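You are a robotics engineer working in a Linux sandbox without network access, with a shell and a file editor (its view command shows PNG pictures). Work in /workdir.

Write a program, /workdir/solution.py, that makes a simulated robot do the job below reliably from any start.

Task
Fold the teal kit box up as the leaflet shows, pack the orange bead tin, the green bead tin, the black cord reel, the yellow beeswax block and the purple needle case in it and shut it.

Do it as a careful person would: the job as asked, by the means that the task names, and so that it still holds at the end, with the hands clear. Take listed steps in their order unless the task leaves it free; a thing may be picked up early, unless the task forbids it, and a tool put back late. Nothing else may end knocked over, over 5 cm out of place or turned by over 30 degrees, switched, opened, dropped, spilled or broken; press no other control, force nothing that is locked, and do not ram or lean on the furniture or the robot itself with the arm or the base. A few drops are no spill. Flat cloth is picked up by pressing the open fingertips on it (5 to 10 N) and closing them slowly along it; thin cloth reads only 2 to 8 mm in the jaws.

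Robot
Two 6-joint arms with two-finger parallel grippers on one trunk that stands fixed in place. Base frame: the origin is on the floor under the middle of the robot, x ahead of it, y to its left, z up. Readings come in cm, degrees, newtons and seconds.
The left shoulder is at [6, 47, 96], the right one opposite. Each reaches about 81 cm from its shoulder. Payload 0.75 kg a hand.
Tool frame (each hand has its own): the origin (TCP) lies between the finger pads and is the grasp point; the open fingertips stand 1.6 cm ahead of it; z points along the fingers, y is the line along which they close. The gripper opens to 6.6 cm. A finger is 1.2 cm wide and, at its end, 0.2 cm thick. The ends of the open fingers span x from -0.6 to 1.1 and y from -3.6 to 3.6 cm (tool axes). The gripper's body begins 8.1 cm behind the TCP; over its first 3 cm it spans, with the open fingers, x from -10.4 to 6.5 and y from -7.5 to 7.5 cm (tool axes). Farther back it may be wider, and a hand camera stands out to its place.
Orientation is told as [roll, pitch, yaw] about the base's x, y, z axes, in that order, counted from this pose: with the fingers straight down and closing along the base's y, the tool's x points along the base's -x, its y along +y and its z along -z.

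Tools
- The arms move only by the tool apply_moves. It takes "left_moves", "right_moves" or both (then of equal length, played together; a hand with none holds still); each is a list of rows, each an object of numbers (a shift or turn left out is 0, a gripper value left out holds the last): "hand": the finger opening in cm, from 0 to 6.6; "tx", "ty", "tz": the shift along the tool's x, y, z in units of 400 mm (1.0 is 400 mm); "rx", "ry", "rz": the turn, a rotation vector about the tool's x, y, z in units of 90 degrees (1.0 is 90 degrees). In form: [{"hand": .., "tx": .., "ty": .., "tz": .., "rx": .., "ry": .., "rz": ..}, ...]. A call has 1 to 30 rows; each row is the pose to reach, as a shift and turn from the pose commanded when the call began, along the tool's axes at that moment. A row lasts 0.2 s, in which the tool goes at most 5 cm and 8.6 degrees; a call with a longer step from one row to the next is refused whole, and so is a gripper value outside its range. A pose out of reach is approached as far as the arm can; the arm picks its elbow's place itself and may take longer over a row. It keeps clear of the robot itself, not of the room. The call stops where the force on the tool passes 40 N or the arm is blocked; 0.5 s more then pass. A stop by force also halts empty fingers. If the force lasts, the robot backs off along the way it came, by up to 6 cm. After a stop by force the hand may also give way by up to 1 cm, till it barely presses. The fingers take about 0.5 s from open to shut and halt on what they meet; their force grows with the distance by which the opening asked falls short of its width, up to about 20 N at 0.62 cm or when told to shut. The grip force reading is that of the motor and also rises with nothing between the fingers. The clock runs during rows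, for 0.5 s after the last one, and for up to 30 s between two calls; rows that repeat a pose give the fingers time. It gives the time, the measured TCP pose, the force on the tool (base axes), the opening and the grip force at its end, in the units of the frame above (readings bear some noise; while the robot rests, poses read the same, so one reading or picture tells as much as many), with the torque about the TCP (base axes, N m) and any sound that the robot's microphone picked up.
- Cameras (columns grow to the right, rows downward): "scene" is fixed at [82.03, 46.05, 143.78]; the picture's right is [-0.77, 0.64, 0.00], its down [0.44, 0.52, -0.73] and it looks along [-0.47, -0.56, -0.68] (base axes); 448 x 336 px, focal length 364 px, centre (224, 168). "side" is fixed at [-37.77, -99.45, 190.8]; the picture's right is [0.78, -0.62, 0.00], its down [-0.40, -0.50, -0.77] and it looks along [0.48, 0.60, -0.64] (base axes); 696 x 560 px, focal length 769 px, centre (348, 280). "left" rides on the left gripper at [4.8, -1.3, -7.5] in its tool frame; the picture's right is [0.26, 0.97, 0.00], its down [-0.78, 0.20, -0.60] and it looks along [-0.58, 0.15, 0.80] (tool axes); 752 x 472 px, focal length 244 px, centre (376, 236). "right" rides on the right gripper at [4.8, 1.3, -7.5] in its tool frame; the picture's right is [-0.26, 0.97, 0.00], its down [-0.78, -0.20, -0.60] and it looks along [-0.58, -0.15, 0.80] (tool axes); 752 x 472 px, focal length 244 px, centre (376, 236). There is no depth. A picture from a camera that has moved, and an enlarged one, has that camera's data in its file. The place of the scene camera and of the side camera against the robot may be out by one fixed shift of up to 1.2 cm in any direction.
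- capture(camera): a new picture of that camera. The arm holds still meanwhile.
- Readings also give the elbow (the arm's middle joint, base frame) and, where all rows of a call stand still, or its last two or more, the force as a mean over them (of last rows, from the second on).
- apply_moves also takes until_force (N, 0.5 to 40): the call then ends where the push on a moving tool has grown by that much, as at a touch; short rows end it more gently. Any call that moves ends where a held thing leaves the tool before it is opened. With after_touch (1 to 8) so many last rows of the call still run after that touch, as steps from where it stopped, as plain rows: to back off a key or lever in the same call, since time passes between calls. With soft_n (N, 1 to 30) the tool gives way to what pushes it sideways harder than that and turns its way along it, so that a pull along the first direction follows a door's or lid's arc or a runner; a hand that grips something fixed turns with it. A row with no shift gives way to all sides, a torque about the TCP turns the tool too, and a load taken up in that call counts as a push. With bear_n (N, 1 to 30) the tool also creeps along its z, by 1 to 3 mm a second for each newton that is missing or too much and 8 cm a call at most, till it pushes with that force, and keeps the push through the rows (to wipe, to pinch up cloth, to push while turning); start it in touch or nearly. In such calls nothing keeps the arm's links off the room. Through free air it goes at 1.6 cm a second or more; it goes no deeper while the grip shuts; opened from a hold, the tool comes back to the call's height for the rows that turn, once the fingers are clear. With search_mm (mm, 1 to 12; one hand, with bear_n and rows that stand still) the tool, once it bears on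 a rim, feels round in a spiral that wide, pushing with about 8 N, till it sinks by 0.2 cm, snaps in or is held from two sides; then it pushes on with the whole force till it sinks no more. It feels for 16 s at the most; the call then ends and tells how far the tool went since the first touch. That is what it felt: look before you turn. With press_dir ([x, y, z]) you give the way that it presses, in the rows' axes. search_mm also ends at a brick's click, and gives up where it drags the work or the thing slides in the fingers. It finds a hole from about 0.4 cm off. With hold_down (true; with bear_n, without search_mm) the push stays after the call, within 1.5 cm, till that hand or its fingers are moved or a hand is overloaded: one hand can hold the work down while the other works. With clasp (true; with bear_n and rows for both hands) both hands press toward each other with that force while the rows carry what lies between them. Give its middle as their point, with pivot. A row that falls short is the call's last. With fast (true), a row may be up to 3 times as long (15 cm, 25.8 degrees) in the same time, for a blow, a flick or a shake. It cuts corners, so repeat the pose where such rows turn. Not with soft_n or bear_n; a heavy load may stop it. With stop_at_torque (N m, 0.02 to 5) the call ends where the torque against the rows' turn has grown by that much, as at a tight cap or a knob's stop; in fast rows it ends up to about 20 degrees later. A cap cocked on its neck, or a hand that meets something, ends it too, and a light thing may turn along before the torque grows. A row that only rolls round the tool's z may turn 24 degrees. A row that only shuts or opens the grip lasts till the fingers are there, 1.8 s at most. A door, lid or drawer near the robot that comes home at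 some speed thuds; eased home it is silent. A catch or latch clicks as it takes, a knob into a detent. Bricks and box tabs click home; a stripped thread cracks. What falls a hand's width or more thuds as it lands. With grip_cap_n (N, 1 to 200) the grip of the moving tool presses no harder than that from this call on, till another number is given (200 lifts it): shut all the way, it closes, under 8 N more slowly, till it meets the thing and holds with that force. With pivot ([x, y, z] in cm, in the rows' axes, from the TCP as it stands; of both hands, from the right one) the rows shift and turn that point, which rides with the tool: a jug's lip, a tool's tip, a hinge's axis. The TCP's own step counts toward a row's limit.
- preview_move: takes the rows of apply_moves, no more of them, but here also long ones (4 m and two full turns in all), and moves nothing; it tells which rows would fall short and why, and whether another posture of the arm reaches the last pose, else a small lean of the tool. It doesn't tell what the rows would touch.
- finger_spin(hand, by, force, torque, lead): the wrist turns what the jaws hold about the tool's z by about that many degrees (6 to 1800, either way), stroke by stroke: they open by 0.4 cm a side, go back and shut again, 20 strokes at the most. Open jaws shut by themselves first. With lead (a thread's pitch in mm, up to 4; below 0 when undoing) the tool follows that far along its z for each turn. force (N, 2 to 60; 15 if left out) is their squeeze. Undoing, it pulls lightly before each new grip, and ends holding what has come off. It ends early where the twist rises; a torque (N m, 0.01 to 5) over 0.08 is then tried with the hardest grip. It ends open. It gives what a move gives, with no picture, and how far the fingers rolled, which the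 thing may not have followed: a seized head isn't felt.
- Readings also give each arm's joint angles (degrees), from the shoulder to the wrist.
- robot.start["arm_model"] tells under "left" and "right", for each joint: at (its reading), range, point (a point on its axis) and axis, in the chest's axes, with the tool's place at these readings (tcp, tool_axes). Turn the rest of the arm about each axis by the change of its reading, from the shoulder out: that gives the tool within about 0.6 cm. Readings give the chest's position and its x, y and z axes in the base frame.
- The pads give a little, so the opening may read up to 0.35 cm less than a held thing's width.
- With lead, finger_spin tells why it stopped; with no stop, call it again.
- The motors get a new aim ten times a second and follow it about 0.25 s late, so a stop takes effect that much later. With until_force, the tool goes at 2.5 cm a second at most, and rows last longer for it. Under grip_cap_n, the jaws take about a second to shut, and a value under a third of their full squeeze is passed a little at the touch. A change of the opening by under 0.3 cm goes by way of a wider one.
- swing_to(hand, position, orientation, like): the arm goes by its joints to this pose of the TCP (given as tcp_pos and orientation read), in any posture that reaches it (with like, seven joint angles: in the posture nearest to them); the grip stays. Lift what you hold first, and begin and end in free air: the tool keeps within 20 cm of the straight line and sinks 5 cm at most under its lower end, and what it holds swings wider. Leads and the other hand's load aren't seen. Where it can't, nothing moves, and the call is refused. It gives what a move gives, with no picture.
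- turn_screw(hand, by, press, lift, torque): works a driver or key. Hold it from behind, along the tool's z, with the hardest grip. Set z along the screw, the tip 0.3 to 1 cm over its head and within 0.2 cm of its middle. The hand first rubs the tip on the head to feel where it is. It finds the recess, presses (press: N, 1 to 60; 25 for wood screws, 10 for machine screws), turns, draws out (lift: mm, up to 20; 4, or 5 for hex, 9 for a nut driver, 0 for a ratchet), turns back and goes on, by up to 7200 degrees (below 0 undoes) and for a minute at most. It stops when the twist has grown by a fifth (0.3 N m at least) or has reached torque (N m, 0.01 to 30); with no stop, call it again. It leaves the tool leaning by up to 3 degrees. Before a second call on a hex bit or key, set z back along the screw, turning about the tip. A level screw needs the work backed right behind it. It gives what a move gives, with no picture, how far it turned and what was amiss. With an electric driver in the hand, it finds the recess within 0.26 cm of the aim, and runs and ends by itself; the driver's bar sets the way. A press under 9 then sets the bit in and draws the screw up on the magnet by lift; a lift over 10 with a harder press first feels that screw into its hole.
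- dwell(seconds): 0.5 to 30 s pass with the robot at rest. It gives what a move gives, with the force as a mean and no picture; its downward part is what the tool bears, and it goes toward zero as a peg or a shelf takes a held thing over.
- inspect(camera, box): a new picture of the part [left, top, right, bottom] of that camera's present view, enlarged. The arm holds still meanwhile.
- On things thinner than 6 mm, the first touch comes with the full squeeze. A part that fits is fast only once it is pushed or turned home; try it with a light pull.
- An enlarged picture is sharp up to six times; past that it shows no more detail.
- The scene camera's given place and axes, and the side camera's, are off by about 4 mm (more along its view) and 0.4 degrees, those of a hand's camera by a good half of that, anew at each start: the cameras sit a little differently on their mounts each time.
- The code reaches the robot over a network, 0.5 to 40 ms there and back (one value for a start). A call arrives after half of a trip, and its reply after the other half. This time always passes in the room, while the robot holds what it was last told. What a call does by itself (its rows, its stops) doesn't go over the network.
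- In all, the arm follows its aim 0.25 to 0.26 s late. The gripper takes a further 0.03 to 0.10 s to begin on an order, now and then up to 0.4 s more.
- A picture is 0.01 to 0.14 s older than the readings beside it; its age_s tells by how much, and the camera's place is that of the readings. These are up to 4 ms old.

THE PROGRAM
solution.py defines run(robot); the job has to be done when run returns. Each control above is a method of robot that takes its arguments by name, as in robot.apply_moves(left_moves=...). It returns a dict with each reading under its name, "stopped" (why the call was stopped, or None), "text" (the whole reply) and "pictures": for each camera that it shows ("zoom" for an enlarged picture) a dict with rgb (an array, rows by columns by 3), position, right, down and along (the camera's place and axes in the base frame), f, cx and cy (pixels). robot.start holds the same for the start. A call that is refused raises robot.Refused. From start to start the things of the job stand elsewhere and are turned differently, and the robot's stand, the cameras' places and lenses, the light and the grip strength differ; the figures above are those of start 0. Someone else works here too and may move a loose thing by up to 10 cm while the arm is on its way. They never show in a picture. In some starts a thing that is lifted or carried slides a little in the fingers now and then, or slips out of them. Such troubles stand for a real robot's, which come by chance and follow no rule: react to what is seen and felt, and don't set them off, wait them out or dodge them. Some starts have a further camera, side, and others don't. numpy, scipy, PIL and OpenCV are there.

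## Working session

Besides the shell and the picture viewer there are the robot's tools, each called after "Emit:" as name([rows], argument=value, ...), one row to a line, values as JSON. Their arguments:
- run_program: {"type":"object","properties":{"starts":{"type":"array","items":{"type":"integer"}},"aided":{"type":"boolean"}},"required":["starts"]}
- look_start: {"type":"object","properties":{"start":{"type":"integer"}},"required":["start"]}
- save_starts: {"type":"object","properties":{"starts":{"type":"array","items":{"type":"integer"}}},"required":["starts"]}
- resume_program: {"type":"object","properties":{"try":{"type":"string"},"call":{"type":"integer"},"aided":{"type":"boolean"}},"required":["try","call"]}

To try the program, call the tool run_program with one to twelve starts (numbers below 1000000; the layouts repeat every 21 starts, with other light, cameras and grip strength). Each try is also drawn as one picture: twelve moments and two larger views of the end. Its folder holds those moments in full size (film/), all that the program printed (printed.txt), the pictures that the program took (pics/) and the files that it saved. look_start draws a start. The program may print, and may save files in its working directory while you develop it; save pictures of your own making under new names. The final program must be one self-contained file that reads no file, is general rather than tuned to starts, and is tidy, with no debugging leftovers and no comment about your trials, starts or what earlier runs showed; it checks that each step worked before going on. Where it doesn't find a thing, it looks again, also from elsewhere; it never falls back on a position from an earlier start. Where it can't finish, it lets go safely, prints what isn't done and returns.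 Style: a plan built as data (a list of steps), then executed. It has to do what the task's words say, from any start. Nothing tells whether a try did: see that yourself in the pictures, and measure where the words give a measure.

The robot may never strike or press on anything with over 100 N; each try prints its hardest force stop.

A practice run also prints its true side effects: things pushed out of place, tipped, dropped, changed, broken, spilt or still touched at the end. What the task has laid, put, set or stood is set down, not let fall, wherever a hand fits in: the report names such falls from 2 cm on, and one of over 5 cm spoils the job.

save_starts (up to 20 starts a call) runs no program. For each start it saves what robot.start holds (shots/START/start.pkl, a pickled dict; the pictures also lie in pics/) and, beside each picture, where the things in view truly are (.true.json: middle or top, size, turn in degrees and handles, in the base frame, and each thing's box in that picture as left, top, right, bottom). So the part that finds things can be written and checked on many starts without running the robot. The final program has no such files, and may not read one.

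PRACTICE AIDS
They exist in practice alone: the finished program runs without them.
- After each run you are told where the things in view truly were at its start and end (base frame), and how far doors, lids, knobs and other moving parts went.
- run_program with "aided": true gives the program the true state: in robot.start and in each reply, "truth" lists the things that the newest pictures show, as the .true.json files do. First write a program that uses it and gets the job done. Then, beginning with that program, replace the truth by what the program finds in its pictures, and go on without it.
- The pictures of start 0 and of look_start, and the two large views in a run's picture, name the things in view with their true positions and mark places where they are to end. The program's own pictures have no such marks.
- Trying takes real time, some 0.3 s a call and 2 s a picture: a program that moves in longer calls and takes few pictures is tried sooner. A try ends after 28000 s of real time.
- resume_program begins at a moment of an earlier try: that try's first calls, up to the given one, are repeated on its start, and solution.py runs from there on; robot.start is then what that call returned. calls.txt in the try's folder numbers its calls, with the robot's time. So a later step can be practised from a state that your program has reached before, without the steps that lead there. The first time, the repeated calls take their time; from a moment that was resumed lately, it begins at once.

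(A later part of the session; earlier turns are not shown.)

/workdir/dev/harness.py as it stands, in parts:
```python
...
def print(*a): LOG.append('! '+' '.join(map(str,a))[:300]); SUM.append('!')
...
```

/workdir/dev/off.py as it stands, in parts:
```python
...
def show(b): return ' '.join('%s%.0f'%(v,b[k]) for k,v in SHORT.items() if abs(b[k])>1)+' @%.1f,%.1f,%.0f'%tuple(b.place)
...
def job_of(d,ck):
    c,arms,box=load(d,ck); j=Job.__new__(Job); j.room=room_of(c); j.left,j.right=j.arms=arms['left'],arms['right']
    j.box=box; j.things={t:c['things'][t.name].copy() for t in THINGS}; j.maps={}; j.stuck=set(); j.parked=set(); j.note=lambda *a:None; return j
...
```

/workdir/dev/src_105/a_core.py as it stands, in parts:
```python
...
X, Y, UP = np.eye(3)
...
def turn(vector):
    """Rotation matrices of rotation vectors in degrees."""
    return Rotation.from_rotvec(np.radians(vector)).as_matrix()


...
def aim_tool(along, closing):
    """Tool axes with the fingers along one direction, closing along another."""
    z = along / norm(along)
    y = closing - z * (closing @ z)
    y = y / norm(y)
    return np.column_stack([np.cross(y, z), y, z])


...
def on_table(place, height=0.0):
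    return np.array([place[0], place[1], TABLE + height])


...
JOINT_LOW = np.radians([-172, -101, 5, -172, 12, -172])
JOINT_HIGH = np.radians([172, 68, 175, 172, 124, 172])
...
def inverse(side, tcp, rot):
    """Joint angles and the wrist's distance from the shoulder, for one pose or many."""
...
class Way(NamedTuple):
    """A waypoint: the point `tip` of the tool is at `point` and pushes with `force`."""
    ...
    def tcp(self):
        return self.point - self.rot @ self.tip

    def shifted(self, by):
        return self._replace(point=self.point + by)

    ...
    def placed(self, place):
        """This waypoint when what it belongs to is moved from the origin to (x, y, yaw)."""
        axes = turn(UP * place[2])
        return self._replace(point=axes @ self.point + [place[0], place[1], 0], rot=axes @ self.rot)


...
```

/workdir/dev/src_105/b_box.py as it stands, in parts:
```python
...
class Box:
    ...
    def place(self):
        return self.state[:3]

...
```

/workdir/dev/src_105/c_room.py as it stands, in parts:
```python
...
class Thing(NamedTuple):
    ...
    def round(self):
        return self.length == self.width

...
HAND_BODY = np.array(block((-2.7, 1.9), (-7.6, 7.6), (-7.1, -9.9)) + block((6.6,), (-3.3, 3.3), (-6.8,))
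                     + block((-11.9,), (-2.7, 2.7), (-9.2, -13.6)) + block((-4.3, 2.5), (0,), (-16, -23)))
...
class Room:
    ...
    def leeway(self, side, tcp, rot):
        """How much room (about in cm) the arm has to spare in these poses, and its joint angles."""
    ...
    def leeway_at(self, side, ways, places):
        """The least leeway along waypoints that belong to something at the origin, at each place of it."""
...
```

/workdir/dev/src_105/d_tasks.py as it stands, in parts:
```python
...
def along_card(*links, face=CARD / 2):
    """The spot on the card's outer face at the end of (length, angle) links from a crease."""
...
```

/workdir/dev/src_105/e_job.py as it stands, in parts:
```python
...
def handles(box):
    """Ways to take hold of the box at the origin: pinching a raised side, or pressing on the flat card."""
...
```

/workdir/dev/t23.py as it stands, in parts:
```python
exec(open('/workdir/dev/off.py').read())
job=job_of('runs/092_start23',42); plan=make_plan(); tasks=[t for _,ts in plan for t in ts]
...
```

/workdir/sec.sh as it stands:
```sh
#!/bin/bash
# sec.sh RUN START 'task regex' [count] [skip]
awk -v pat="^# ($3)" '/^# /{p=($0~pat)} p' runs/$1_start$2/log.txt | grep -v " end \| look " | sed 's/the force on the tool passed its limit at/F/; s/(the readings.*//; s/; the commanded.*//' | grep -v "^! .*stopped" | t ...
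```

```bash
cd /workdir; sed -n 270,332p src/e_job.py; cat dev/off.py; grep -n "^#\|route\|dragged\|aside" runs/105_start61/log.txt | tail -32 | cut -c1-200; echo; grep -n "^#\|route\|dragged\|aside" runs/105_start68/log.txt | tail -22 | cut -c1-200
```

```text
    def update(self, box):
        """Takes a new state of the box; what is packed goes along with it."""
        for thing in filter(self.inside, self.things):
            self.things[thing][:2] = box.at(*(on_table(self.things[thing]) - self.box.origin) @ self.box.axes)[:2]
        self.box = box

    # ------------------------------------------------------------ moving the box

    def loose_things(self):
        return [thing for thing in self.things if not self.inside(thing)]

    def inside(self, thing):
        x, y, _ = (on_table(self.things[thing]) - self.box.origin) @ self.box.axes
        return abs(x) < 7.3 and -4.4 < y < 4.8 and self.box['front wall'] > UPRIGHT

    def gaps(self, points, places):
        """How far each loose thing is from the low ones of these points, at each place of the box."""
        points, axes = points[points[:, 2] < TABLE + 3], turn(places[:, 2:] * UP)
        return {thing: distance_to(np.einsum('ni,nij->nj', on_table(self.things[thing]) - places * [1, 1, 0], axes), points)
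                - thing.radius for thing in self.loose_things()}

    def crowding(self, points, places):
        """What it costs that these points come near the loose things, at each place of the box."""
        return sum((np.clip(4 - gap, 0, 3) / 3 + (gap < 1.5) * (1 + 40 * (thing in self.stuck))
                    for thing, gap in self.gaps(points, places).items()), np.zeros(len(places)))

    def fitness(self, task, box, places):
        """The leeway that a task has at each place of the box, for each of its choices."""
        box = box.moved(ZERO)
        return np.array([np.min([self.room.leeway_at(side, ways, places) for side, ways in task.course(box, choice).items()]
                                + [np.full(len(places), 9.0)], 0) for choice in task.choices])

    def workspace(self, task):
        """The card, the hands' low parts in a task and what else it needs free, for the box at the origin."""
        box = self.box.moved(ZERO)
        hands = [way.tcp + WHOLE_HAND @ way.rot.T for ways in task.course(box, task.choices[0]).values() for way in ways]
        return np.concatenate([box.points(FACES), task.KEEP_FREE, *[hand[hand[:, 2] < TABLE + 3] for hand in hands]])

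    def ready(self, task):
        here = self.box.place[None]
        return (self.fitness(task, self.box, here).max() > 0.3 and self.room.gap_at(self.box, here)[0] > -1.5
                and self.crowding(self.workspace(task), here)[0] < 40)

    def choose_route(self, tasks):
        """The cheapest way to a place that suits the next tasks: its first hold and stretch, and all its places."""
        box, count = self.box, len(PLACES)
        gap = self.room.gap_at(box, PLACES)
        toll = 1 + 25 * np.clip(1.5 - gap, 0, 9) + 1.5 * self.crowding(box.moved(ZERO).points(FACES), PLACES)
        holds, links, starts, fresh = [(arm, hold) for arm in self.arms for hold in handles(box)], [], [], []
        here = norm(wrap(PLACES - box.place) * [1, 1, 0.25], axis=1)
        for k, (arm, hold) in enumerate(holds):
            held = self.room.leeway_at(arm.side, [hold, hold.shifted(UP * 6)], np.vstack([PLACES, box.place])) > 0.6
            usable = held[LINKS[0]] & held[LINKS[1]] & (trailing(hold) if hold.grip else True)
            first, last, step = (part[usable] for part in LINKS)
            length = norm(step * [1, 1, 2 if hold.grip else 1], axis=1) * (1 + (arm is self.right))
            links.append((first + k * count, last + k * count, length * (toll[first] + toll[last]) / 4))
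            cells = np.flatnonzero(held[:-1])
            links.append((cells + k * count, cells + len(holds) * count, np.full(len(cells), 22.0)))
            if held[-1] and here[cells].min() < 4:
                starts.append(k * count + cells[here[cells].argmin()])
                in_vain = sum(by is arm and norm(point - hold.placed(box.place).point) < 1.5 for by, point in self.held_at)
                fresh += starts[-1:] if in_vain < 2 else []
"""offline helpers: load(run,start,ck) -> job-like; view(path)"""
import sys,glob,pickle,zlib,time,json,os
from PIL import Image
exec(''.join(open(f).read() for f in sorted(glob.glob('/workdir/src/*.py'))))
SHORT=dict(zip(NAMES[1:],'FW WT IW BW LID FL LS LF LB LW RS RF RB RW'.split())); LONG={v:k for k,v in SHORT.items()}
class FakeArm:
    def __init__(s,side,err,mount): s.side,s.errors,s.mount=side,err,mount
def load(d,ck):
    c=pickle.load(open(f'{d}/ck_{ck}.pkl','rb'))
    return c,{s:FakeArm(s,e,m) for s,e,m in zip(('left','right'),c['err'],c['mount'])},Box(c['box'])
def view(path,arm=None):
    j=json.load(open(path[:-4]+'.json')); j['rgb']=np.array(Image.open(path).convert('RGB')); return View(j,arm)
def show(b): return ' '.join('%s%.0f'%(v,b[k]) for k,v in SHORT.items() if abs(b[k])>1)+' @%.1f,%.1f,%.0f'%tuple(b.place)
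def draw(v,box,name,r=0.13):
    im=v.rgb.clip(0,255).astype(np.uint8).copy(); m=v.match(box,r); px=v.project(box.points(EDGES[m.index]))[0]
    for p,f in zip(px,m.found): cv2.circle(im,tuple(np.int32(p+.5)),2,(255,255,0) if f else (255,0,0),-1)
    Image.fromarray(im).save(name)
def st(box,s): return box.folded({LONG[k]:float(v) for k,v in re.findall(r'([A-Z]+)(-?\d+)',s)})
def room_of(c):
    r=Room(); m=np.unpackbits(np.frombuffer(zlib.decompress(c['clutter']),np.uint8))[:MAP_SHAPE[0]*MAP_SHAPE[1]].reshape(MAP_SHAPE)>0
    r.to_clutter=ndimage.distance_transform_edt(~m)*MAP_CELL; r.far_edge=np.tile(c['edge'].astype(float),(MAP_SHAPE[0],1)); r.table=c['table'].astype(float); r.rightmost=c["rightmost"]; r.usable=(r.to_clutter>1.5)&(MAP_POINTS[...,0]>22); return r
def job_of(d,ck):
    c,arms,box=load(d,ck); j=Job.__new__(Job); j.room=room_of(c); j.left,j.right=j.arms=arms['left'],arms['right']
    j.box=box; j.things={t:c['things'][t.name].copy() for t in THINGS}; j.maps={}; j.stuck=set(); j.parked=set(); j.note=lambda *a:None; return j
def calibrate_offline(d,start,place):
    class R: pass
    r=R(); r.start=pickle.load(open(f'/workdir/shots/{start%21}/start.pkl','rb'))
    for s in ('left','right'):
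        j=json.load(open(f'{d}/pics/000_{s}.json')); r.start['pictures'][s].update({k:j[k] for k in ('position','right','down','along')})
    job=Job(r); job.box=Box([*place]+[0]*(STATE-3))
    ps=[p for p in sorted(glob.glob(d+'/pics/0*.png')) if ('left' in p or 'right' in p) and '000_' not in p][:24]
    views=[view(p,job.left if 'left' in p else job.right) for p in ps]; ms=[]
    for v in views[:15]:
        share,_,m=job.match_blank(search(job.box,[v],8,10),v); ms+=[m]*int(share>0.6)
    for scale in (3,1,.3,.08): job.box=adjust(job.box,ms,job.box.state,FLAT_DOUBT,scale,arms=job.arms)[0]
    for v in views: v.pose_camera()
    job.views=views; job.room.chart(views,job.box); return job
34:# right side call 106 t=164
44:# right side call 129 t=212
52:# right side call 140 t=232
61:# left front ear call 154 t=258
68:# right front ear call 163 t=279
75:# left back ear call 172 t=298
83:# right back ear call 182 t=316
90:# wall top call 191 t=336
91:  191 route [36.0,30.0,20.0] 3.05 9.08 1 w6.60 g0 F-3/-0 | FW0 WT-0 IW0 @43.3,19.6,52 t0
102:# wall top call 221 t=396
109:# wall top call 235 t=425
116:# front wall call 247 t=448
117:  247 route [38.0,16.0,140.0] 1.35 25.03 1 w6.60 g0 F-3/-1 | FW0 WT67 IW1 @34.1,30.9,20 t0
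118:  247 aside black cord reel 712 w6.60 g0 F-3/-1 | FW0 WT67 IW1 @34.1,30.9,20 t0
125:  266 route [38.0,16.0,140.0] 1.35 20.62 1 w6.60 g0 F-3/0 | FW0 WT67 IW1 @34.1,30.9,20 t0
135:# inner wall call 291 t=521
157:# left back ear call 328 t=574
164:# right back ear call 338 t=600
165:  338 aside orange bead tin 1600 w6.58 g0 F2/0 | RB78 @37.7,17.3,145 t0
179:# left wing call 370 t=658
180:  370 route [52.0,8.0,30.0] 2.45 32.82 1 w6.60 g0 F-1/-0 | LW0 @36.7,16.9,135 t0
191:# left wing call 398 t=699
200:# left wing call 417 t=732
207:# right wing call 429 t=755
217:# right wing call 452 t=803
225:# right wing call 462 t=822
232:# flap call 474 t=843
243:# flap call 500 t=895
251:# back wall call 510 t=913
258:# back wall call 517 t=922
265:# back wall call 524 t=929
272:# back wall call 531 t=936

190:# left wing call 399 t=708
191:  399 route [52.0,16.0,80.0] 3.44 25.61 1 w6.55 g0 F2/0 | LW0 @34.7,15.3,151 t0
202:# left wing call 433 t=775
210:# left wing call 443 t=795
217:# right wing call 455 t=816
227:# right wing call 476 t=851
235:# right wing call 486 t=870
242:# right back ear call 498 t=891
249:# flap call 508 t=919
250:  508 route [34.0,4.0,-30.0] 2.29 18.28 1 w6.60 g0 F-4/-1 | FL0 @50.2,15.5,75 t0
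261:# flap call 540 t=973
269:# back wall call 550 t=993
270:  550 aside orange bead tin 216 w6.55 g0 F-4/-0 | BW-0 LID-0 FL68 @33.7,3.1,-30 t0
276:  565 aside black cord reel 256 w6.58 g0 F-4/2 | BW-0 LID-0 FL68 @33.7,3.1,-30 t0
292:# yellow beeswax block call 607 t=1077
303:# purple needle case call 633 t=1112
313:# orange bead tin call 651 t=1139
323:# green bead tin call 670 t=1164
334:# black cord reel call 695 t=1196
345:# lid call 716 t=1224
352:# lid call 723 t=1232
359:# lid call 730 t=1240
```

```bash
cd /workdir; cat > /tmp/r.py <<'EOF'
exec(open('/workdir/dev/off.py').read())
for d,ck in (('runs/105_start61',510),('runs/105_start68',716)):
    j=job_of(d,ck); box=j.box; print(show(box))
    for arm in j.arms:
        for h in handles(box):
            out=[]
            for w in (h,h.shifted(UP*6)):
                w=w.placed(box.place); tcp,rot=w.tcp[None],w.rot[None]
                q,stretch=inverse(arm.side,tcp,rot)
                body = tcp[..., None, :] + HAND_BODY @ np.swapaxes(rot, -1, -2)
                out.append('%.1f (tcp %s str %.1f jt %.1f minx %.1f)'%(j.room.leeway(arm.side,tcp,rot)[0][0],tcp[0].round(0),stretch[0],np.degrees(np.minimum(q - JOINT_LOW, JOINT_HIGH - q)).min()/5,body[...,0].min()))
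            print(' ',arm.side,out)
        # leaning holds
        for sign in (-1,1):
          for y in (-1.5,1,3):
            row=[]
            for flip in (1,-1):
              for lean in (-35,-20,0,20,35):
                spot=along_card((2.8,90),face=0)
                h=Way(on_table(((8.65+spot[0])*sign,y),spot[1]),turn(X*lean)@aim_tool(-UP,X*flip),grip=0)
                row.append(j.room.leeway_at(arm.side,[h,h.shifted(UP*6)],box.place[None])[0])
            print('   ',arm.side,sign,y,np.round(row,1))
EOF
python3 /tmp/r.py; grep -n "class Way" -A48 src/a_core.py
```

```text
FW90 WT83 IW96 FL68 LS90 LF90 LB102 LW95 RS90 RF90 RB103 RW100 @54.0,7.6,27
  left ['0.5 (tcp [46.  5. 79.] str 58.3 jt 1.5 minx 38.2)', '-0.1 (tcp [46.  5. 85.] str 58.9 jt 2.2 minx 38.2)']
  left ['0.5 (tcp [46.  5. 79.] str 58.3 jt 1.5 minx 37.8)', '-0.1 (tcp [46.  5. 85.] str 58.9 jt 1.6 minx 37.8)']
  left ['-6.4 (tcp [61. 12. 79.] str 65.2 jt -1.5 minx 53.6)', '-6.9 (tcp [61. 12. 85.] str 65.7 jt -0.4 minx 53.6)']
  left ['-6.4 (tcp [61. 12. 79.] str 65.2 jt -1.5 minx 53.3)', '-6.9 (tcp [61. 12. 85.] str 65.7 jt -0.4 minx 53.3)']
    left -1 -1.5 [  1.8   3.6  -2.4  -9.  -13.9   1.8   2.6  -2.4  -9.  -13.9]
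    left -1 1 [  1.3   4.5  -0.1  -6.6 -11.5   1.3   3.   -0.1  -6.6 -11.5]
    left -1 3 [ 1.   5.   1.8 -4.7 -9.5  1.   3.3  1.7 -4.7 -9.5]
    left 1 -1.5 [  1.6  -2.2  -8.6 -15.  -19.6   1.6  -2.2  -8.6 -15.  -19.6]
    left 1 1 [  2.5  -0.5  -6.4 -12.8 -17.3   2.5  -0.5  -6.4 -12.8 -17.3]
    left 1 3 [  3.2   1.1  -4.7 -11.1 -15.5   3.2   1.1  -4.7 -11.1 -15.5]
  right ['-6.4 (tcp [46.  5. 79.] str 65.2 jt -1.5 minx 38.2)', '-6.9 (tcp [46.  5. 85.] str 65.7 jt -0.4 minx 38.2)']
  right ['-6.4 (tcp [46.  5. 79.] str 65.2 jt -1.5 minx 37.8)', '-6.9 (tcp [46.  5. 85.] str 65.7 jt -0.4 minx 37.8)']
  right ['-22.4 (tcp [61. 12. 79.] str 81.2 jt -1.6 minx 53.6)', '-22.8 (tcp [61. 12. 85.] str 81.6 jt -0.7 minx 53.6)']
  right ['-22.4 (tcp [61. 12. 79.] str 81.2 jt -1.6 minx 53.3)', '-22.8 (tcp [61. 12. 85.] str 81.6 jt -0.7 minx 53.3)']
    right -1 -1.5 [-11.1  -8.6  -5.4  -2.8  -1.7 -11.1  -8.6  -5.4  -2.8  -1.7]
    right -1 1 [-12.5  -9.8  -6.4  -3.6  -2.2 -12.5  -9.8  -6.4  -3.6  -2.2]
    right -1 3 [-13.6 -10.9  -7.3  -4.3  -2.7 -13.6 -10.9  -7.3  -4.3  -2.7]
    right 1 -1.5 [-26.2 -24.1 -21.6 -19.5 -18.6 -26.2 -24.1 -21.6 -19.5 -18.6]
    right 1 1 [-27.4 -25.2 -22.4 -20.1 -19.  -27.4 -25.2 -22.4 -20.1 -19. ]
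    right 1 3 [-28.3 -26.  -23.1 -20.7 -19.4 -28.3 -26.  -23.1 -20.7 -19.4]
FW90 WT83 IW96 BW35 FL56 LS90 LF90 LB92 LW99 RS90 RF90 RB103 RW97 @31.3,3.0,-27
  left ['-0.4 (tcp [24.  8. 79.] str 43.2 jt 7.3 minx 16.1)', '-0.4 (tcp [24.  8. 85.] str 44.0 jt 8.7 minx 16.1)']
  left ['-0.0 (tcp [24.  8. 79.] str 43.2 jt 7.3 minx 16.5)', '-0.0 (tcp [24.  8. 85.] str 44.0 jt 8.7 minx 16.5)']
  left ['0.9 (tcp [39. -0. 79.] str 57.9 jt 1.8 minx 31.5)', '0.3 (tcp [39. -0. 85.] str 58.5 jt 2.5 minx 31.5)']
  left ['0.9 (tcp [39. -0. 79.] str 57.9 jt 1.8 minx 31.9)', '0.3 (tcp [39. -0. 85.] str 58.5 jt 2.5 minx 31.9)']
    left -1 -1.5 [-0.2 -0.1 -1.5 -1.8 -4.3 -0.7  0.3 -1.2 -1.8 -3.2]
    left -1 1 [ 0.1  1.1 -0.4 -0.7 -4.3  0.4  1.  -0.  -0.7 -3.2]
    left -1 3 [ 1.   1.3  0.5 -0.2 -4.3  1.3  1.   0.9 -0.6 -2.9]
    left 1 -1.5 [ 2.9  2.6 -0.8 -4.2 -7.2  2.9  2.6 -0.8 -4.2 -7.2]
    left 1 1 [ 3.2  3.1  0.4 -2.8 -5.7  3.2  3.1  0.4 -2.8 -5.7]
    left 1 3 [ 3.4  3.4  1.2 -2.1 -4.5  3.4  3.4  1.2 -2.1 -4.5]
  right ['-0.4 (tcp [24.  8. 79.] str 57.8 jt 0.2 minx 16.1)', '-0.4 (tcp [24.  8. 85.] str 58.4 jt 0.2 minx 16.1)']
  right ['-0.0 (tcp [24.  8. 79.] str 57.8 jt 1.8 minx 16.5)', '-0.0 (tcp [24.  8. 85.] str 58.4 jt 2.6 minx 16.5)']
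  right ['0.0 (tcp [39. -0. 79.] str 57.6 jt 0.0 minx 31.5)', '0.0 (tcp [39. -0. 85.] str 58.2 jt 0.0 minx 31.5)']
  right ['1.2 (tcp [39. -0. 79.] str 57.6 jt 1.9 minx 31.9)', '0.6 (tcp [39. -0. 85.] str 58.2 jt 2.7 minx 31.9)']
    right -1 -1.5 [-8.8 -3.8 -1.5 -1.8 -4.3 -8.8 -3.8 -1.2 -1.8 -3.2]
    right -1 1 [-11.2  -6.3  -0.4  -0.7  -4.3 -11.2  -6.3  -0.   -0.7  -3.2]
    right -1 3 [-13.2  -8.2  -1.5  -0.2  -4.3 -13.2  -8.2  -1.5  -0.6  -2.9]
    right 1 -1.5 [-8.6 -3.7  0.1  1.  -0.3 -8.6 -3.7  3.   4.3 -0.3]
    right 1 1 [-11.1  -6.1   0.    0.8   0.2 -11.1  -6.1   0.6   4.8   0.2]
    right 1 3 [-13.1  -8.1  -1.4   0.6   0.8 -13.1  -8.1  -1.4   4.1   0.8]
135:class Way(NamedTuple):
136-    """A waypoint: the point `tip` of the tool is at `point` and pushes with `force`."""
137-    point: np.ndarray
138-    rot: np.ndarray
139-    tip: np.ndarray = TIPS
140-    grip: float = None
141-    force: np.ndarray = ZERO
142-
143-    @property
144-    def tcp(self):
145-        return self.point - self.rot @ self.tip
146-
147-    def shifted(self, by):
148-        return self._replace(point=self.point + by)
149-
150-    def pushing(self, force):
151-        return self._replace(force=force)
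152-
153-    def opened(self, grip):
154-        return self._replace(grip=grip)
155-
156-    def placed(self, place):
157-        """This waypoint when what it belongs to is moved from the origin to (x, y, yaw)."""
158-        axes = turn(UP * place[2])
159-        return self._replace(point=axes @ self.point + [place[0], place[1], 0], rot=axes @ self.rot)
160-
161-
162-def between(first, last, step, angle):
163-    """Evenly spaced waypoints that lead from one to another."""
164-    start = first.tcp + first.rot @ last.tip
165-    spin = turn_between(first.rot, last.rot)
166-    count = int(np.ceil(max(norm(last.point - start) / step, norm(spin) / angle,
167-                            norm(last.force - first.force) / 6, 0.5)))
168-    return [Way(start + (last.point - start) * t, first.rot @ turn(spin * t), last.tip, last.grip,
169-                first.force + (last.force - first.force) * t)
170-            for t in np.arange(1, count + 1) / count]
171-
172-
173-class Arm:
174-    """One arm, driven in true coordinates: zero errors, sag, friction and give are allowed for."""
175-
176-    def __init__(self, robot, side):
177-        self.robot, self.side, self.reply = robot, side, robot.start
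178-        self.signs = np.array([-1, 1, 1, -1, 1, -1]) if side == 'left' else np.ones(6)
179-        self.errors = np.zeros(12)  # six joint zeros, then the camera's shift and turn
180-        self.heard, self.grip, self.other = [], WIDE, None
181-        tcp, rot = self.read_pose()
182-        picture = robot.start['pictures'][side]
183-        self.mount = rot.T @ (picture['position'] - tcp), rot.T @ camera_axes(picture)
```

```bash
cd /workdir; sed -n '/^class RaiseBack/,$p' src/d_tasks.py
```

```text
class RaiseBack(BackTask):
    """Lifts the lid by its flap till the back wall stands upright, and eases it back.

    The lid is pulled taut meanwhile, or its own crease might give way first. The right hand pinches
    the side wall, or the box would tip over its front edge. No thing may lie behind the lid
    by then, as it would have to be carried high over it.
    """
    name, outcome, least, HOLD_AT = 'back wall', {'back wall': 42, 'lid': 2}, 30, (8.65, -3.3, 3.3)
    KEEP_FREE, ASIDE = grid_points((-39, 10), (27, 21), 3, 0).reshape(-1, 3), 0
    HALFWAY, STOPS, DWELL, REST = (45, 92, 0.6), [(100, 140, 0.6)], 0.8, (48, 101, 0)

    def done(self, job):
        return job.box['back wall'] >= self.least

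    def review(self, job):
        """If only the lid has come up, an ear lies over the crease."""
        self.least -= 4
        if job.stuck:
            self.KEEP_FREE = Task.KEEP_FREE
        if job.box['back wall'] < 15 < job.box['lid']:
            job.carry_out([BackEar(side, min(92, job.box[f'{side} back ear'] + 4)) for side in SIDES], [self])

    def take_hold(self, job, arm, hold):
        arm.settle(hold.shifted(UP * 0.6), hold, within=0.15, tries=2)
        arm.move(hold.opened(0), hold=2, grip_cap_n=200)
        arm.move(hold.opened(0).pushing(-UP * self.PRESS), hold=1)
        job.note('hold', (arm.where(hold.tip).point - hold.point) @ job.box.axes, arm.load)
        return 0.06 < arm.width < 0.6

    def leave(self, job):
        hold = job.right.way.pushing(ZERO)
        job.right.move(hold, hold=1)
        job.right.move(hold.opened(3.5), hold=1)
        job.right.move(self.near(hold).opened(3.5))

    @staticmethod
    def flap(section, lift, direction, pull=0, at=1.9, grip=None):
        """The fingers lie along the flap, whose crease is lifted to an angle and pulled beyond the flat length."""
        return section.middle(along_card((16.15 + pull, lift), (at, direction - lift), face=0), direction - 90, grip)

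    def reaching(self, section):
        """Waypoints that get the flap between the jaws, and its pose then; one that droops is pushed back first."""
        wall, lid, flap = (section.box[name] for name in ('back wall', 'lid', 'flap'))
        direction = np.clip(wall + lid + flap, 58, 140)
        back = max(0, wall + lid + flap - direction - 10) / 2
        crease = along_card((4.35, wall - back), (11.8, lid - back), face=0)
        pose = bearing(crease), direction, norm(crease) - 16.15
        if not back:
            return [self.flap(section, *pose, at, 3) for at in (9, 5.5, 1.9)], pose
        under = [along_card((4.35, wall - by), (11.8, lid - by), (3.6, flap), face=0) - 1.7 * heading(direction)
                 for by in np.linspace(0, back, 5)]
        beside = under[0] - 1.3 * heading(direction - 90)
        ways = [section.inner(spot, direction - 90, WIDE) for spot in (beside + 4 * heading(direction), beside, *under)]
        return ways + [section.inner(under[-1], direction - 90, width) for width in (5, 3.6, 2.4, 1.4)], pose

    def left_course(self, section):
        ways = self.reaching(section)[0]
        return [ways[0], ways[1], ways[-1], *[self.flap(section, *pose) for pose in (self.HALFWAY, *self.STOPS)]]

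    def work(self, job, section):
        arm, (ways, pose) = job.left, self.reaching(section)
        job.travel(arm, ways[0].shifted(UP * 2), alone=False)
        arm.move(*ways, hold=1)
        job.note('reach', section.tips(arm))
        arm.move(self.flap(section, *pose, grip=0), hold=2, grip_cap_n=200)
        job.note('grip', section.tips(arm))
        for stop in self.STOPS:
            poses = [pose, self.HALFWAY, stop] if min(pose[0], stop[0]) < 35 else [pose, stop]
            arm.move(*[self.flap(section, *each) for each in densify(poses, (3, 4, 0.2))])
            arm.wait(self.DWELL)
            job.note('raised', section.tips(arm))
            pose = stop
        arm.move(*[self.flap(section, *each) for each in np.linspace(pose, self.REST, 10)])
        arm.move(self.flap(section, *self.REST, grip=4), hold=1)
        arm.move(self.flap(section, *self.REST, at=8, grip=WIDE))


class Straighten(RaiseBack):
    """Bends the lid and the flap back out by laying them down behind the box, and raises the back wall again."""
    name, outcome, looks = 'bent flap', {'back wall': 40, 'lid': 22, 'flap': 61}, 2
    STOPS, DWELL, REST = [(10, 62, 0.3), (100, 145, 0.65)], 12, (62, 128, -0.15)
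    KEEP_FREE = Task.KEEP_FREE

    def review(self, job):
        """The flap was never bent out this far, so the pictures were misread."""
        if job.box['flap'] < 45:
            job.box = job.box.folded(self.outcome)


class Shut(BackTask):
    """Pushes the lid over from behind, pinches the flap in under it, leads it down into the box and presses it home.

    The flap is bent in while the lid stands upright, as the back wall would give way to that later.
    A pinch is the flap's angle and how far from their crease the flap and the lid are touched.
    """
    name, outcome, tries, looks = 'lid', {'back wall': 89, 'lid': 93, 'flap': 86}, 6, 2
    STEEP, PUSH, FIRST, HOLDING = 93, 3, (2.8, 1.7), (128, 2.4, 2.8)
    NARROWEST, GENTLE = 2.05, 1.5  # an opening and a squeeze that hold the bent flap without bending it much farther
    BENDING = ((90, 2.8, 2.2), (112, 2.7, 2.6), HOLDING)
    ENTERED, HOME = ((-11.9, 5.15), (-9.1, 6.0)), (((-12.8, 5.3), (-9.15, 5.4)), ((-12.9, 5.4), (-9.2, 4.6)))

    def done(self, job):
        return 78 < job.box['back wall'] < 95 and self.direction(job.box) > 174

    def review(self, job):
        """A lid that has sprung open again keeps too much of its bends for another go."""
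        if not self.tucked(job.box) and (job.box['flap'] > 76 or job.box['lid'] > 26):
            job.box = job.box.folded({'flap': 78} if job.box['flap'] < 45 else {})
            job.attempt([Straighten(), self])

    @staticmethod
    def direction(box):
        return box['back wall'] + box['lid']

    def tucked(self, box):
        """Only the flap in the box keeps the lid this low."""
        return self.direction(box) > 150

    @staticmethod
    def links(box, direction):
        """The back wall and the lid when the lid is pushed round to a direction."""
        wall, lid = box['back wall'], box['lid']
        wall = min(90, wall + (direction - wall - lid) * 1.15 / (1 + 0.7 * (18 + lid) / (18 + wall)))
        return (4.35, wall), (11.8, direction - wall)

    def pinch(self, section, direction, pinch=HOLDING):
        (flap, on_flap, on_lid), links = pinch, self.links(section.box, direction)
        outer = along_card(*links, (-on_lid, 0))
        line = outer - along_card(*links, (on_flap, flap))
        return section.outer(outer, bearing(line), norm(line), self.PUSH)

    @staticmethod
    def give(section):
        """How far a lid whose crease has been bent before sinks under the bending of its flap."""
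        return np.clip(0.04 * section.box['lid'], 0, 1.1)

    def behind(self, section, direction):
        """The outer fingertip is behind the lid, and the flap between the open fingers."""
        links = self.links(section.box, direction)
        spot = along_card(*links, (-2.6, 0)) if direction > 90 else along_card(*links) - (0, 2.6)
        return section.outer(spot, np.interp(direction, [70, self.STEEP, self.STEEP + 40], [0, -44, -4]), WIDE)

    def left_course(self, section):
        return [self.behind(section, 42).shifted(UP * 9), *[self.behind(section, angle) for angle in (42, 70, self.STEEP)],
                self.pinch(section, self.STEEP, (60, *self.FIRST)), *[self.pinch(section, angle) for angle in (self.STEEP, 144, 168)],
                section.astride(*self.HOME[-1])]

    def course(self, box, flip):
        if self.tucked(box):
            return {'left': [self.section(box, flip).astride(*self.HOME[-1]).shifted(UP * height) for height in (6, 0)]}
        return super().course(box, flip)

    def attempt(self, job, flip):
        if not self.tucked(job.box):
            return super().attempt(job, flip)
        section = self.section(job.box, flip)
        job.travel(job.left, section.astride(*self.HOME[0]).shifted(UP * 7))
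        job.left.move(section.astride(*self.HOME[0]).shifted(UP * 3))
        self.press_home(job, section)
        return self.outcome

    def bend_flap(self, job, section, direction):
        """Gets the flap and the lid between the fingertips, bent so far that they don't slip out."""
        arm, first = job.left, (np.clip(section.box['flap'] - 4, 35, 66), *self.FIRST)
        spot, tilt = along_card(*self.links(section.box, direction), (-self.FIRST[1], 0)), direction - 147
        arm.settle(section.outer(spot, tilt, WIDE), within=0.2, tries=1)
        arm.move(section.outer(spot, tilt, 5.6), section.outer(spot, tilt, 4.8), hold=1)
        pinches = densify([first, *self.BENDING], (4, 0.17, 0.2))
        give = np.interp([pinch[0] for pinch in pinches], [first[0], 110], [0, self.give(section)])
        ways = [self.pinch(section, direction, pinch).shifted(-UP * sink) for pinch, sink in zip(pinches, give)]
        narrowest = ways[-1].grip - 0.15
        grips = narrowest + np.round((np.minimum.accumulate([way.grip for way in ways]) - narrowest - 0.05) / GRIP_STEP) * GRIP_STEP
        for part in np.array_split(np.arange(len(ways)), 6):
            arm.settle(*[ways[i].opened(grips[i]) for i in part], within=0.25, tries=1)
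            job.note('bend', section.tips(arm))
            if arm.squeeze > 10:
                raise Trouble("the flap's edge is caught on a finger")
        arm.settle(arm.way.opened(self.NARROWEST), within=0.2, tries=2, grip_cap_n=self.GENTLE)
        job.note('gentle', section.tips(arm))

    def lead(self, job, section, first, last):
        arm = job.left
        angles = np.linspace(first, last, 7)
        depths = np.interp(angles, [95, 115, 135, 160], self.give(section) * np.array([0.8, 0.4, 0.25, 0.2]) - [0, 0.2, 0.2, 0])
        ways = [self.pinch(section, angle).opened(None) for angle in angles]
        arm.settle(*[way.shifted(way.rot[:, 2] * depth) for way, depth in zip(ways, depths)], within=0.25, tries=2)
        job.note('lead', last, section.tips(arm))
        if not 1.9 < arm.width < 3.3 or arm.squeeze > 8 or norm(arm.where(arm.way.tip).point - arm.way.point) > 0.7:
            raise Trouble("the lid doesn't follow the fingers")

    @staticmethod
    def press_home(job, section):
        arm = job.left
        for spots in Shut.HOME:
            arm.settle(section.astride(*spots, press=4), within=0.25, tries=1, step=1.2, grip_cap_n=200)
            job.note('home', section.tips(arm))
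        arm.move(arm.way.shifted(-UP * 0.4).pushing(-UP * 11), hold=2)
        arm.wait(8)
        job.note('pressed', section.tips(arm))
        arm.move(arm.way.shifted(UP * 1.5).pushing(ZERO), hold=1)
        arm.rise(18)

    def work(self, job, section):
        arm, first = job.left, self.direction(job.box)
        steep = max(self.STEEP, first + 8)
        start = self.behind(section, first).shifted(section.out * np.interp(first, [70, 95], [1.4, 0.6]))
        job.travel(arm, start.shifted(-10 * start.rot[:, 2]), alone=False)
        arm.move(start)
        arm.settle(*[self.behind(section, angle) for angle in np.linspace(first, steep, 16)], within=0.15, tries=2)
        job.note('over', section.tips(arm))
        self.bend_flap(job, section, steep)
        self.lead(job, section, steep, 126)
        self.lead(job, section, 126, 144)
        self.leave(job, 18)
        self.lead(job, section, 144, 158)
        self.lead(job, section, 158, 168)
        arm.settle(section.astride(*self.ENTERED, press=4), within=0.25, tries=1, step=1.2)
        job.note('home', section.tips(arm))
        self.press_home(job, section)


class Pack(Task):
    """Puts a thing in its slot, by way of a spot on the table if no hand reaches both."""
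    tries, patience = 8, 3

    def __init__(self, thing):
        self.thing, self.name = thing, thing.name

    def done(self, job):
        return job.inside(self.thing)

    def attempt(self, job, _):
        thing, (x, y, angle) = self.thing, self.thing.slot
        slots = np.array([(*job.box.at(x, y)[:2], job.box.place[2] + angle + half, 0) for half in (0, 180)])
        if job.transfer(thing, slots, CARD):
            return
        spots = job.free_spots(thing, job.box.points(FACES))
        onward = job.onward(thing, spots[:, :3], slots[:, :3])
        spots[:, 3] += (norm(spots[:, :2] - (33, job.box.place[1] - 4), axis=1) / 4 - 4 * np.clip(onward, -4, 2)
                        + 20 * (norm(spots[:, :2] - job.things[thing][:2], axis=1) < 2))
        if onward.max(initial=0) < 0.4 or norm(job.box.place[:2] - WORKPLACE) > 16:
            job.make_ready([Shut()])
        elif not job.transfer(thing, spots, 0):
            raise Trouble(f'no hand can take the {self.name}')

    def review(self, job):
        if self.thing not in job.spot({self.thing, *filter(job.inside, THINGS)}, job.views, 2.2):
            job.seek(self.thing)


def side_panel(side):
    sign = -1 if side == 'left' else 1
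    return Fold(f'{side} side', (8.65 * sign, 0), (sign, 0), 4.35, 152, 83)


def wing(side):
    sign = -1 if side == 'left' else 1
    return Fold(f'{side} wing', (8.2 * sign, 18), (sign, 0), 3.55, 159, 87)


def make_plan():
    """The leaflet's steps and the packing; within a step the order is free."""
    return [
        ('raise the sides', [side_panel(side) for side in SIDES]),
        ('turn the ears in', [Ear(side, 'front') for side in SIDES] + [Ear(side, 'back', 70) for side in SIDES]),
        ('crease the wall top', [WallTop()]),
        ('raise the front wall', [RaiseFront()]),
        ('roll the inner wall over', [RollOver()]),
        ('turn the wings and the flap in', [wing(side) for side in SIDES]
         + [Fold('flap', (0, 22.55), (0, 1), 3.6, 132, 60)] + [BackEar(side) for side in SIDES]),
        ('raise the back wall', [RaiseBack()]),
        ('pack the five things', [Pack(thing) for thing in THINGS]),
        ('shut the lid', [Shut()]),
    ]
```

```bash
cd /workdir; for s in 71 64; do echo "=== $s"; ./sec.sh 105 $s 'lid|bent' 200 | grep -v "look\|SHORT" | cut -c1-175 | grep -v "^ *[0-9]* \(hold\|reach\|grip\)" | head -62; done
```

```text
=== 71
# lid call 718 t=1206
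  718 route [34.0,16.0,0.0] 2.56 1.41 1 w6.61 g0 F3/1 | BW40 LID0 FL53 @35.5,13.2,1 t0
  738 over [[-4.92,18.03],[-0.17,13.48]] w6.58 g0 F2/18 | BW40 LID6 FL54 @33.5,15.5,-2 t0
  743 bend [[-2.72,17.0],[-0.11,13.93]] w4.03 g0 F-4/19 | BW40 LID6 FL73 @33.5,15.5,-2 t0
  745 bend [[-2.99,16.78],[-0.02,14.06]] w4.03 g0 F-3/18 | BW40 LID7 FL79 @33.5,15.5,-2 t0
  747 bend [[-3.46,16.41],[0.36,13.72]] w4.67 g21 F1/18 | BW40 LID-4 FL76 @33.5,15.5,-2 t0
! lid: the flap's edge is caught on a finger
= est FW90 WT83 IW96 BW44 LID2 FL67 LS90 LF90 LB95 LW99 RS90 RF90 RB100 RW98 @34.4,8.8,1
= tru FW89 WT95 IW84 BW45 FL68 LS90 LF90 LB94 LW99 RS92 RF90 RB99 RW99 @34.0,8.8,1 t0
# lid call 758 t=1261
  758 route [34.0,16.0,0.0] 2.56 4.00 1 w6.61 g0 F-2/3 | BW45 LID1 FL68 @34.0,8.8,1 t0
  782 over [[-4.95,17.89],[-0.2,13.33]] w6.58 g0 F2/17 | BW44 LID5 FL68 @33.5,15.7,-1 t1
  787 bend [[-3.09,16.74],[-0.18,14.0]] w4.00 g1 F-5/17 | BW44 LID6 FL80 @33.5,15.7,-1 t0
  789 bend [[-3.35,16.45],[-0.21,13.98]] w4.00 g0 F-6/17 | BW44 LID7 FL86 @33.5,15.7,-1 t0
  790 bend [[-3.3,16.12],[-0.31,14.08]] w3.62 g0 F-2/17 | BW44 LID7 FL91 @33.5,15.7,-1 t0
  792 bend [[-3.43,15.81],[-0.46,14.0]] w3.48 g0 F2/16 | BW44 LID7 FL97 @33.5,15.7,-1 t0
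  794 bend [[-2.95,15.28],[-0.5,13.9]] w2.81 g4 F1/17 | BW44 LID7 FL112 @33.5,15.7,-1 t0
  STOP stopped in row 4 (left hand): the held thing left the tool
  STOP stopped in row 2 (left hand): the held thing left the tool
  STOP stopped in row 2 (left hand): the held thing left the tool
  804 bend [[-2.34,14.92],[-0.03,13.53]] w2.70 g1 F1/20 | BW44 LID6 FL124 @33.5,15.1,1 t0
  STOP stopped in row 1 (left hand): the held thing left the tool
  809 gentle [[-2.15,14.68],[-0.29,13.56]] w2.17 g2 F2/20 | BW44 LID6 FL134 @33.4,14.9,0 t0
  812 lead 126 [[-7.66,12.03],[-5.51,12.09]] w2.15 g2 F5/19 | BW44 LID30 FL139 @33.4,14.9,1 t0
  813 lead 144 [[-9.38,9.19],[-7.32,9.95]] w2.20 g2 F3/19 | BW44 LID54 FL142 @33.4,14.9,1 t0
  815 lead 158 [[-10.21,6.67],[-8.39,7.91]] w2.20 g2 F4/-4 | BW44 LID71 FL142 @33.4,15.0,0 t0
  816 lead 168 [[-10.45,4.86],[-8.87,6.39]] w2.20 g3 F4/-4 | BW44 LID81 FL142 @33.3,15.1,0 t0
! lid: forced
# bent flap call 834 t=1365
  834 route [38.0,10.0,-50.0] 1.46 7.52 1 w6.58 g0 F-4/1 | BW49 LID44 FL81 @33.2,13.9,4 t0
  855 raised [[15.82,4.78],[16.02,4.67]] w0.23 g21 F1/21 | BW48 LID6 FL46 @37.6,10.1,-49 t2
  858 raised [[-4.11,17.37],[-3.98,17.56]] w0.23 g20 F-3/22 | BW48 LID24 FL37 @36.8,10.4,-45 t7
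= est FW90 WT83 IW96 BW28 LID25 FL59 LS90 LF90 LB94 LW99 RS90 RF90 RB95 RW99 @37.1,10.7,-49
= tru FW89 WT95 IW84 BW29 LID24 FL60 LS90 LF90 LB92 LW99 RS91 RF90 RB94 RW99 @36.7,10.6,-49 t0
= est FW90 WT83 IW96 BW28 LID25 FL59 LS90 LF90 LB94 LW99 RS90 RF90 RB95 RW99 @37.1,10.7,-49
= tru FW89 WT95 IW84 BW29 LID24 FL60 LS90 LF90 LB92 LW99 RS91 RF90 RB94 RW99 @36.7,10.6,-49 t0
# lid call 869 t=1454
  869 route [38.0,16.0,-10.0] 2.50 6.05 1 w6.61 g0 F2/2 | BW29 LID24 FL60 @36.7,10.6,-49 t0
  887 over [[-2.71,17.49],[1.97,12.91]] w6.55 g1 F-2/19 | BW29 LID38 FL60 @37.3,15.8,-11 t0
  891 bend [[-0.81,15.89],[1.97,13.02]] w4.00 g0 F-4/18 | BW29 LID42 FL78 @37.3,15.8,-11 t0
  893 bend [[-1.01,15.3],[2.12,12.81]] w4.00 g1 F-5/19 | BW29 LID43 FL88 @37.3,15.8,-11 t0
  894 bend [[-1.1,14.76],[1.89,12.72]] w3.62 g0 F-2/18 | BW29 LID47 FL95 @37.3,15.8,-11 t0
  895 bend [[-0.88,14.17],[1.91,12.5]] w3.25 g1 F-1/20 | BW29 LID51 FL104 @37.3,15.8,-11 t0
  897 bend [[-0.75,13.9],[2.0,12.34]] w3.16 g0 F3/19 | BW29 LID50 FL111 @37.3,15.8,-11 t0
  STOP stopped in row 2 (left hand): the held thing left the tool
  902 bend [[-0.05,13.71],[2.05,12.43]] w2.46 g2 F5/20 | BW29 LID57 FL114 @37.4,15.9,-11 t0
  905 gentle [[-0.08,13.05],[2.05,11.77]] w2.49 g2 F4/21 | BW29 LID64 FL122 @37.4,15.9,-11 t0
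  908 lead 126 [[-6.96,11.37],[-4.52,11.45]] w2.44 g1 F1/19 | BW29 LID65 FL109 @37.4,15.9,-11 t0
  STOP stopped in row 2 (left hand): the held thing left the tool
  914 lead 144 [[-9.63,8.99],[-7.6,9.69]] w2.15 g3 F2/24 | BW29 LID65 FL111 @37.4,16.0,-11 t0
  917 lead 158 [[-10.21,6.65],[-8.42,7.84]] w2.15 g2 F3/-4 | BW29 LID75 FL110 @37.3,16.4,-12 t0
  918 lead 168 [[-10.41,4.76],[-8.88,6.23]] w2.12 g2 F3/-3 | BW29 LID84 FL108 @37.4,16.5,-12 t0
  920 home [[-11.94,4.63],[-9.14,5.48]] w2.93 g0 F-3/-3 | BW29 LID87 FL90 @37.3,16.2,-10 t0
  921 home [[-12.99,5.29],[-9.34,5.38]] w3.65 g1 F2/-3 | BW29 LID86 FL92 @37.4,16.1,-10 t0
  923 home [[-13.19,6.2],[-9.68,5.38]] w3.60 g0 F16/-2 | BW29 LID84 FL95 @37.5,15.9,-10 t0
  925 pressed [[-13.25,6.14],[-9.8,5.33]] w3.54 g0 F33/-3 | BW29 LID84 FL95 @37.6,15.9,-10 t0
# bent flap call 932 t=1547
  932 route [38.0,10.0,-50.0] 1.46 6.05 1 w6.61 g0 F-1/1 | BW51 LID48 FL77 @37.6,16.0,-9 t0
  956 raised [[15.82,4.8],[16.0,4.71]] w0.20 g21 F0/21 | BW50 LID5 FL45 @37.9,10.2,-51 t1
  959 raised [[-4.17,17.36],[-4.05,17.52]] w0.20 g21 F-3/23 | BW50 LID25 FL36 @37.3,10.4,-47 t7
= est FW90 WT83 IW96 BW29 LID25 FL58 LS90 LF90 LB95 LW98 RS90 RF90 RB94 RW96 @37.4,11.0,-51
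= tru FW89 WT95 IW84 BW30 LID24 FL58 LS90 LF90 LB94 LW98 RS92 RF90 RB93 RW96 @37.1,10.9,-51 t0
=== 64
# lid call 788 t=1359
  797 over [[-5.08,18.57],[-0.34,13.97]] w6.60 g0 F-4/20 | BW38 LID6 FL54 @34.9,13.2,1 t0
  801 bend [[-2.78,17.02],[-0.2,13.99]] w3.98 g0 F-5/18 | BW38 LID6 FL71 @34.9,13.2,1 t0
  803 bend [[-3.24,16.68],[-0.3,14.0]] w3.98 g0 F-4/20 | BW38 LID7 FL77 @34.9,13.2,1 t0
  804 bend [[-3.35,16.32],[-0.44,14.23]] w3.58 g0 F-3/20 | BW38 LID7 FL83 @34.9,13.2,1 t0
  806 bend [[-3.31,15.73],[-0.59,14.06]] w3.19 g0 F3/19 | BW38 LID8 FL96 @34.9,13.2,1 t0
  808 bend [[-3.15,15.33],[-0.45,13.79]] w3.11 g1 F3/20 | BW38 LID8 FL107 @35.0,13.2,1 t0
  810 bend [[-2.53,14.76],[-0.18,13.33]] w2.75 g1 F3/19 | BW38 LID7 FL123 @35.0,13.2,1 t0
  STOP stopped in row 2 (left hand): the held thing left the tool
  816 gentle [[-2.26,14.63],[-0.41,13.51]] w2.17 g3 F1/21 | BW38 LID6 FL134 @35.0,13.4,1 t0
  819 lead 126 [[-7.76,12.08],[-5.66,12.14]] w2.10 g1 F4/20 | BW38 LID40 FL115 @35.0,13.4,1 t0
  820 lead 144 [[-9.6,9.3],[-7.63,10.01]] w2.10 g1 F2/21 | BW38 LID58 FL114 @35.0,13.4,1 t0
  822 lead 158 [[-10.42,6.75],[-8.67,7.94]] w2.12 g2 F3/-4 | BW38 LID73 FL109 @35.0,13.6,1 t0
  823 lead 168 [[-10.67,4.92],[-9.14,6.38]] w2.11 g1 F3/-4 | BW38 LID82 FL103 @35.1,13.7,1 t0
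  STOP stopped in row 2 (left hand): the held thing left the tool
  825 forced [[-10.23,4.63],[-9.17,5.65]] w1.47 g1 F-3/-2 | BW38 LID87 FL92 @35.1,14.3,-1 t0
! lid: forced
# bent flap call 838 t=1430
  838 route [38.0,10.0,-50.0] 1.46 7.24 1 w6.57 g0 F-4/2 | BW50 LID49 FL80 @35.0,12.5,2 t0
  861 raised [[15.66,4.77],[15.82,4.68]] w0.19 g32 F0/20 | BW47 LID4 FL46 @39.0,10.1,-51 t1
  864 raised [[-4.02,17.02],[-3.91,17.17]] w0.18 g33 F-5/24 | BW47 LID19 FL37 @38.2,10.5,-47 t5
= est FW90 WT83 IW96 BW37 LID24 FL57 LS90 LF90 LB93 LW98 RS90 RF90 RB94 RW99 @37.4,10.6,-53
= tru FW89 WT94 IW86 BW39 LID21 FL58 LS90 LF90 LB91 LW99 RS91 RF90 RB93 RW99 @38.0,10.6,-52 t0
= est FW90 WT83 IW96 BW37 LID24 FL57 LS90 LF90 LB93 LW98 RS90 RF90 RB94 RW99 @37.4,10.6,-53
= tru FW89 WT94 IW86 BW39 LID21 FL58 LS90 LF90 LB91 LW99 RS91 RF90 RB93 RW99 @38.0,10.6,-52 t0
# lid call 875 t=1517
  875 route [38.0,16.0,-10.0] 2.50 5.70 1 w6.58 g0 F2/3 | BW39 LID21 FL58 @38.0,10.6,-52 t0
  897 over [[-3.01,17.54],[1.72,12.95]] w6.59 g0 F2/19 | BW39 LID38 FL58 @38.7,16.1,-10 t0
  902 bend [[-1.11,16.19],[1.59,13.26]] w3.99 g0 F-4/18 | BW39 LID41 FL75 @38.7,16.1,-10 t0
  904 bend [[-1.37,15.7],[1.69,13.12]] w4.00 g0 F-3/19 | BW39 LID41 FL81 @38.7,16.1,-10 t0
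  905 bend [[-1.26,14.94],[1.73,12.91]] w3.61 g0 F-3/18 | BW39 LID46 FL92 @38.7,16.1,-10 t0
  906 bend [[-1.13,14.39],[1.63,12.72]] w3.23 g1 F1/18 | BW39 LID51 FL99 @38.7,16.1,-10 t0
  908 bend [[-0.91,14.04],[1.52,12.66]] w2.79 g2 F3/18 | BW39 LID55 FL105 @38.7,16.2,-10 t0
  910 bend [[-0.25,13.72],[1.83,12.46]] w2.43 g2 F5/18 | BW39 LID61 FL110 @38.7,16.2,-10 t0
  913 gentle [[-0.45,13.28],[1.63,12.02]] w2.44 g2 F5/19 | BW39 LID66 FL113 @38.7,16.2,-10 t0
  916 lead 126 [[-7.57,11.54],[-5.15,11.63]] w2.42 g2 F3/19 | BW39 LID64 FL93 @38.7,16.2,-10 t0
  919 lead 144 [[-10.07,9.15],[-7.74,9.96]] w2.46 g3 F11/19 | BW39 LID65 FL95 @38.7,16.2,-10 t0
  STOP stopped in row 8 (left hand): the held thing left the tool
  924 lead 158 [[-10.11,6.45],[-8.44,7.57]] w2.01 g0 F-3/0 | BW39 LID78 FL88 @38.6,17.2,-12 t0
  927 lead 168 [[-10.61,6.11],[-9.08,7.57]] w2.12 g4 F25/0 | BW39 LID79 FL74 @38.6,17.2,-12 t0
! lid: the lid doesn't follow the fingers
# bent flap call 938 t=1602
  938 route [38.0,10.0,-50.0] 1.46 6.05 1 w6.59 g0 F-5/3 | BW44 LID41 FL72 @38.4,16.8,-10 t0
  959 raised [[16.33,4.78],[16.49,4.69]] w0.19 g34 F1/20 | BW43 LID9 FL49 @38.5,10.1,-50 t0
  962 raised [[-4.26,17.3],[-4.15,17.46]] w0.19 g33 F-4/21 | BW43 LID26 FL41 @37.9,10.3,-47 t2
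= est FW90 WT83 IW96 BW18 LID44 FL46 LS90 LF90 LB92 LW98 RS90 RF90 RB91 RW98 @37.3,10.6,-52
= tru FW89 WT95 IW84 BW31 LID25 FL62 LS90 LF90 LB90 LW99 RS91 RF90 RB90 RW99 @37.9,10.7,-52 t0
= est FW90 WT83 IW96 BW18 LID44 FL46 LS90 LF90 LB92 LW98 RS90 RF90 RB91 RW98 @37.3,10.6,-52
= tru FW89 WT95 IW84 BW31 LID25 FL62 LS90 LF90 LB90 LW99 RS91 RF90 RB90 RW99 @37.9,10.7,-52 t0
# lid call 973 t=1687
  973 route [38.0,16.0,-10.0] 2.50 6.05 1 w6.59 g0 F2/1 | BW31 LID25 FL62 @37.9,10.7,-52 t0
  995 over [[-1.78,16.63],[2.96,12.05]] w6.59 g0 F2/21 | BW31 LID42 FL62 @38.4,16.0,-10 t0
  999 bend [[-0.01,15.05],[2.83,12.19]] w4.03 g0 F-4/21 | BW31 LID50 FL86 @38.4,16.0,-10 t0
  1001 bend [[-0.19,14.46],[2.98,11.96]] w4.03 g1 F0/21 | BW31 LID52 FL96 @38.4,16.0,-10 t0
  1002 bend [[-0.15,13.76],[2.82,11.75]] w3.59 g0 F-2/22 | BW31 LID58 FL104 @38.4,16.0,-10 t0
  1003 bend [[-0.04,13.18],[2.71,11.52]] w3.21 g1 F-1/22 | BW31 LID63 FL112 @38.4,16.0,-10 t0
  1004 bend [[0.25,12.7],[2.75,11.31]] w2.86 g2 F-1/20 | BW31 LID66 FL119 @38.4,16.0,-10 t0
  1006 bend [[0.77,12.5],[2.84,11.24]] w2.43 g2 F7/18 | BW31 LID69 FL127 @38.5,16.1,-10 t0
  1009 gentle [[0.91,12.26],[3.0,11.01]] w2.44 g2 F3/20 | BW31 LID73 FL128 @38.5,16.1,-10 t0
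  STOP stopped in row 2 (left hand): the held thing left the tool
  1015 lead 126 [[-5.63,11.03],[-3.43,11.1]] w2.20 g3 F-1/24 | BW31 LID65 FL133 @38.6,16.2,-10 t0
  1018 lead 144 [[-9.55,9.26],[-5.79,10.53]] w3.97 g6 F25/22 | BW31 LID64 FL94 @38.6,16.2,-9 t0
```

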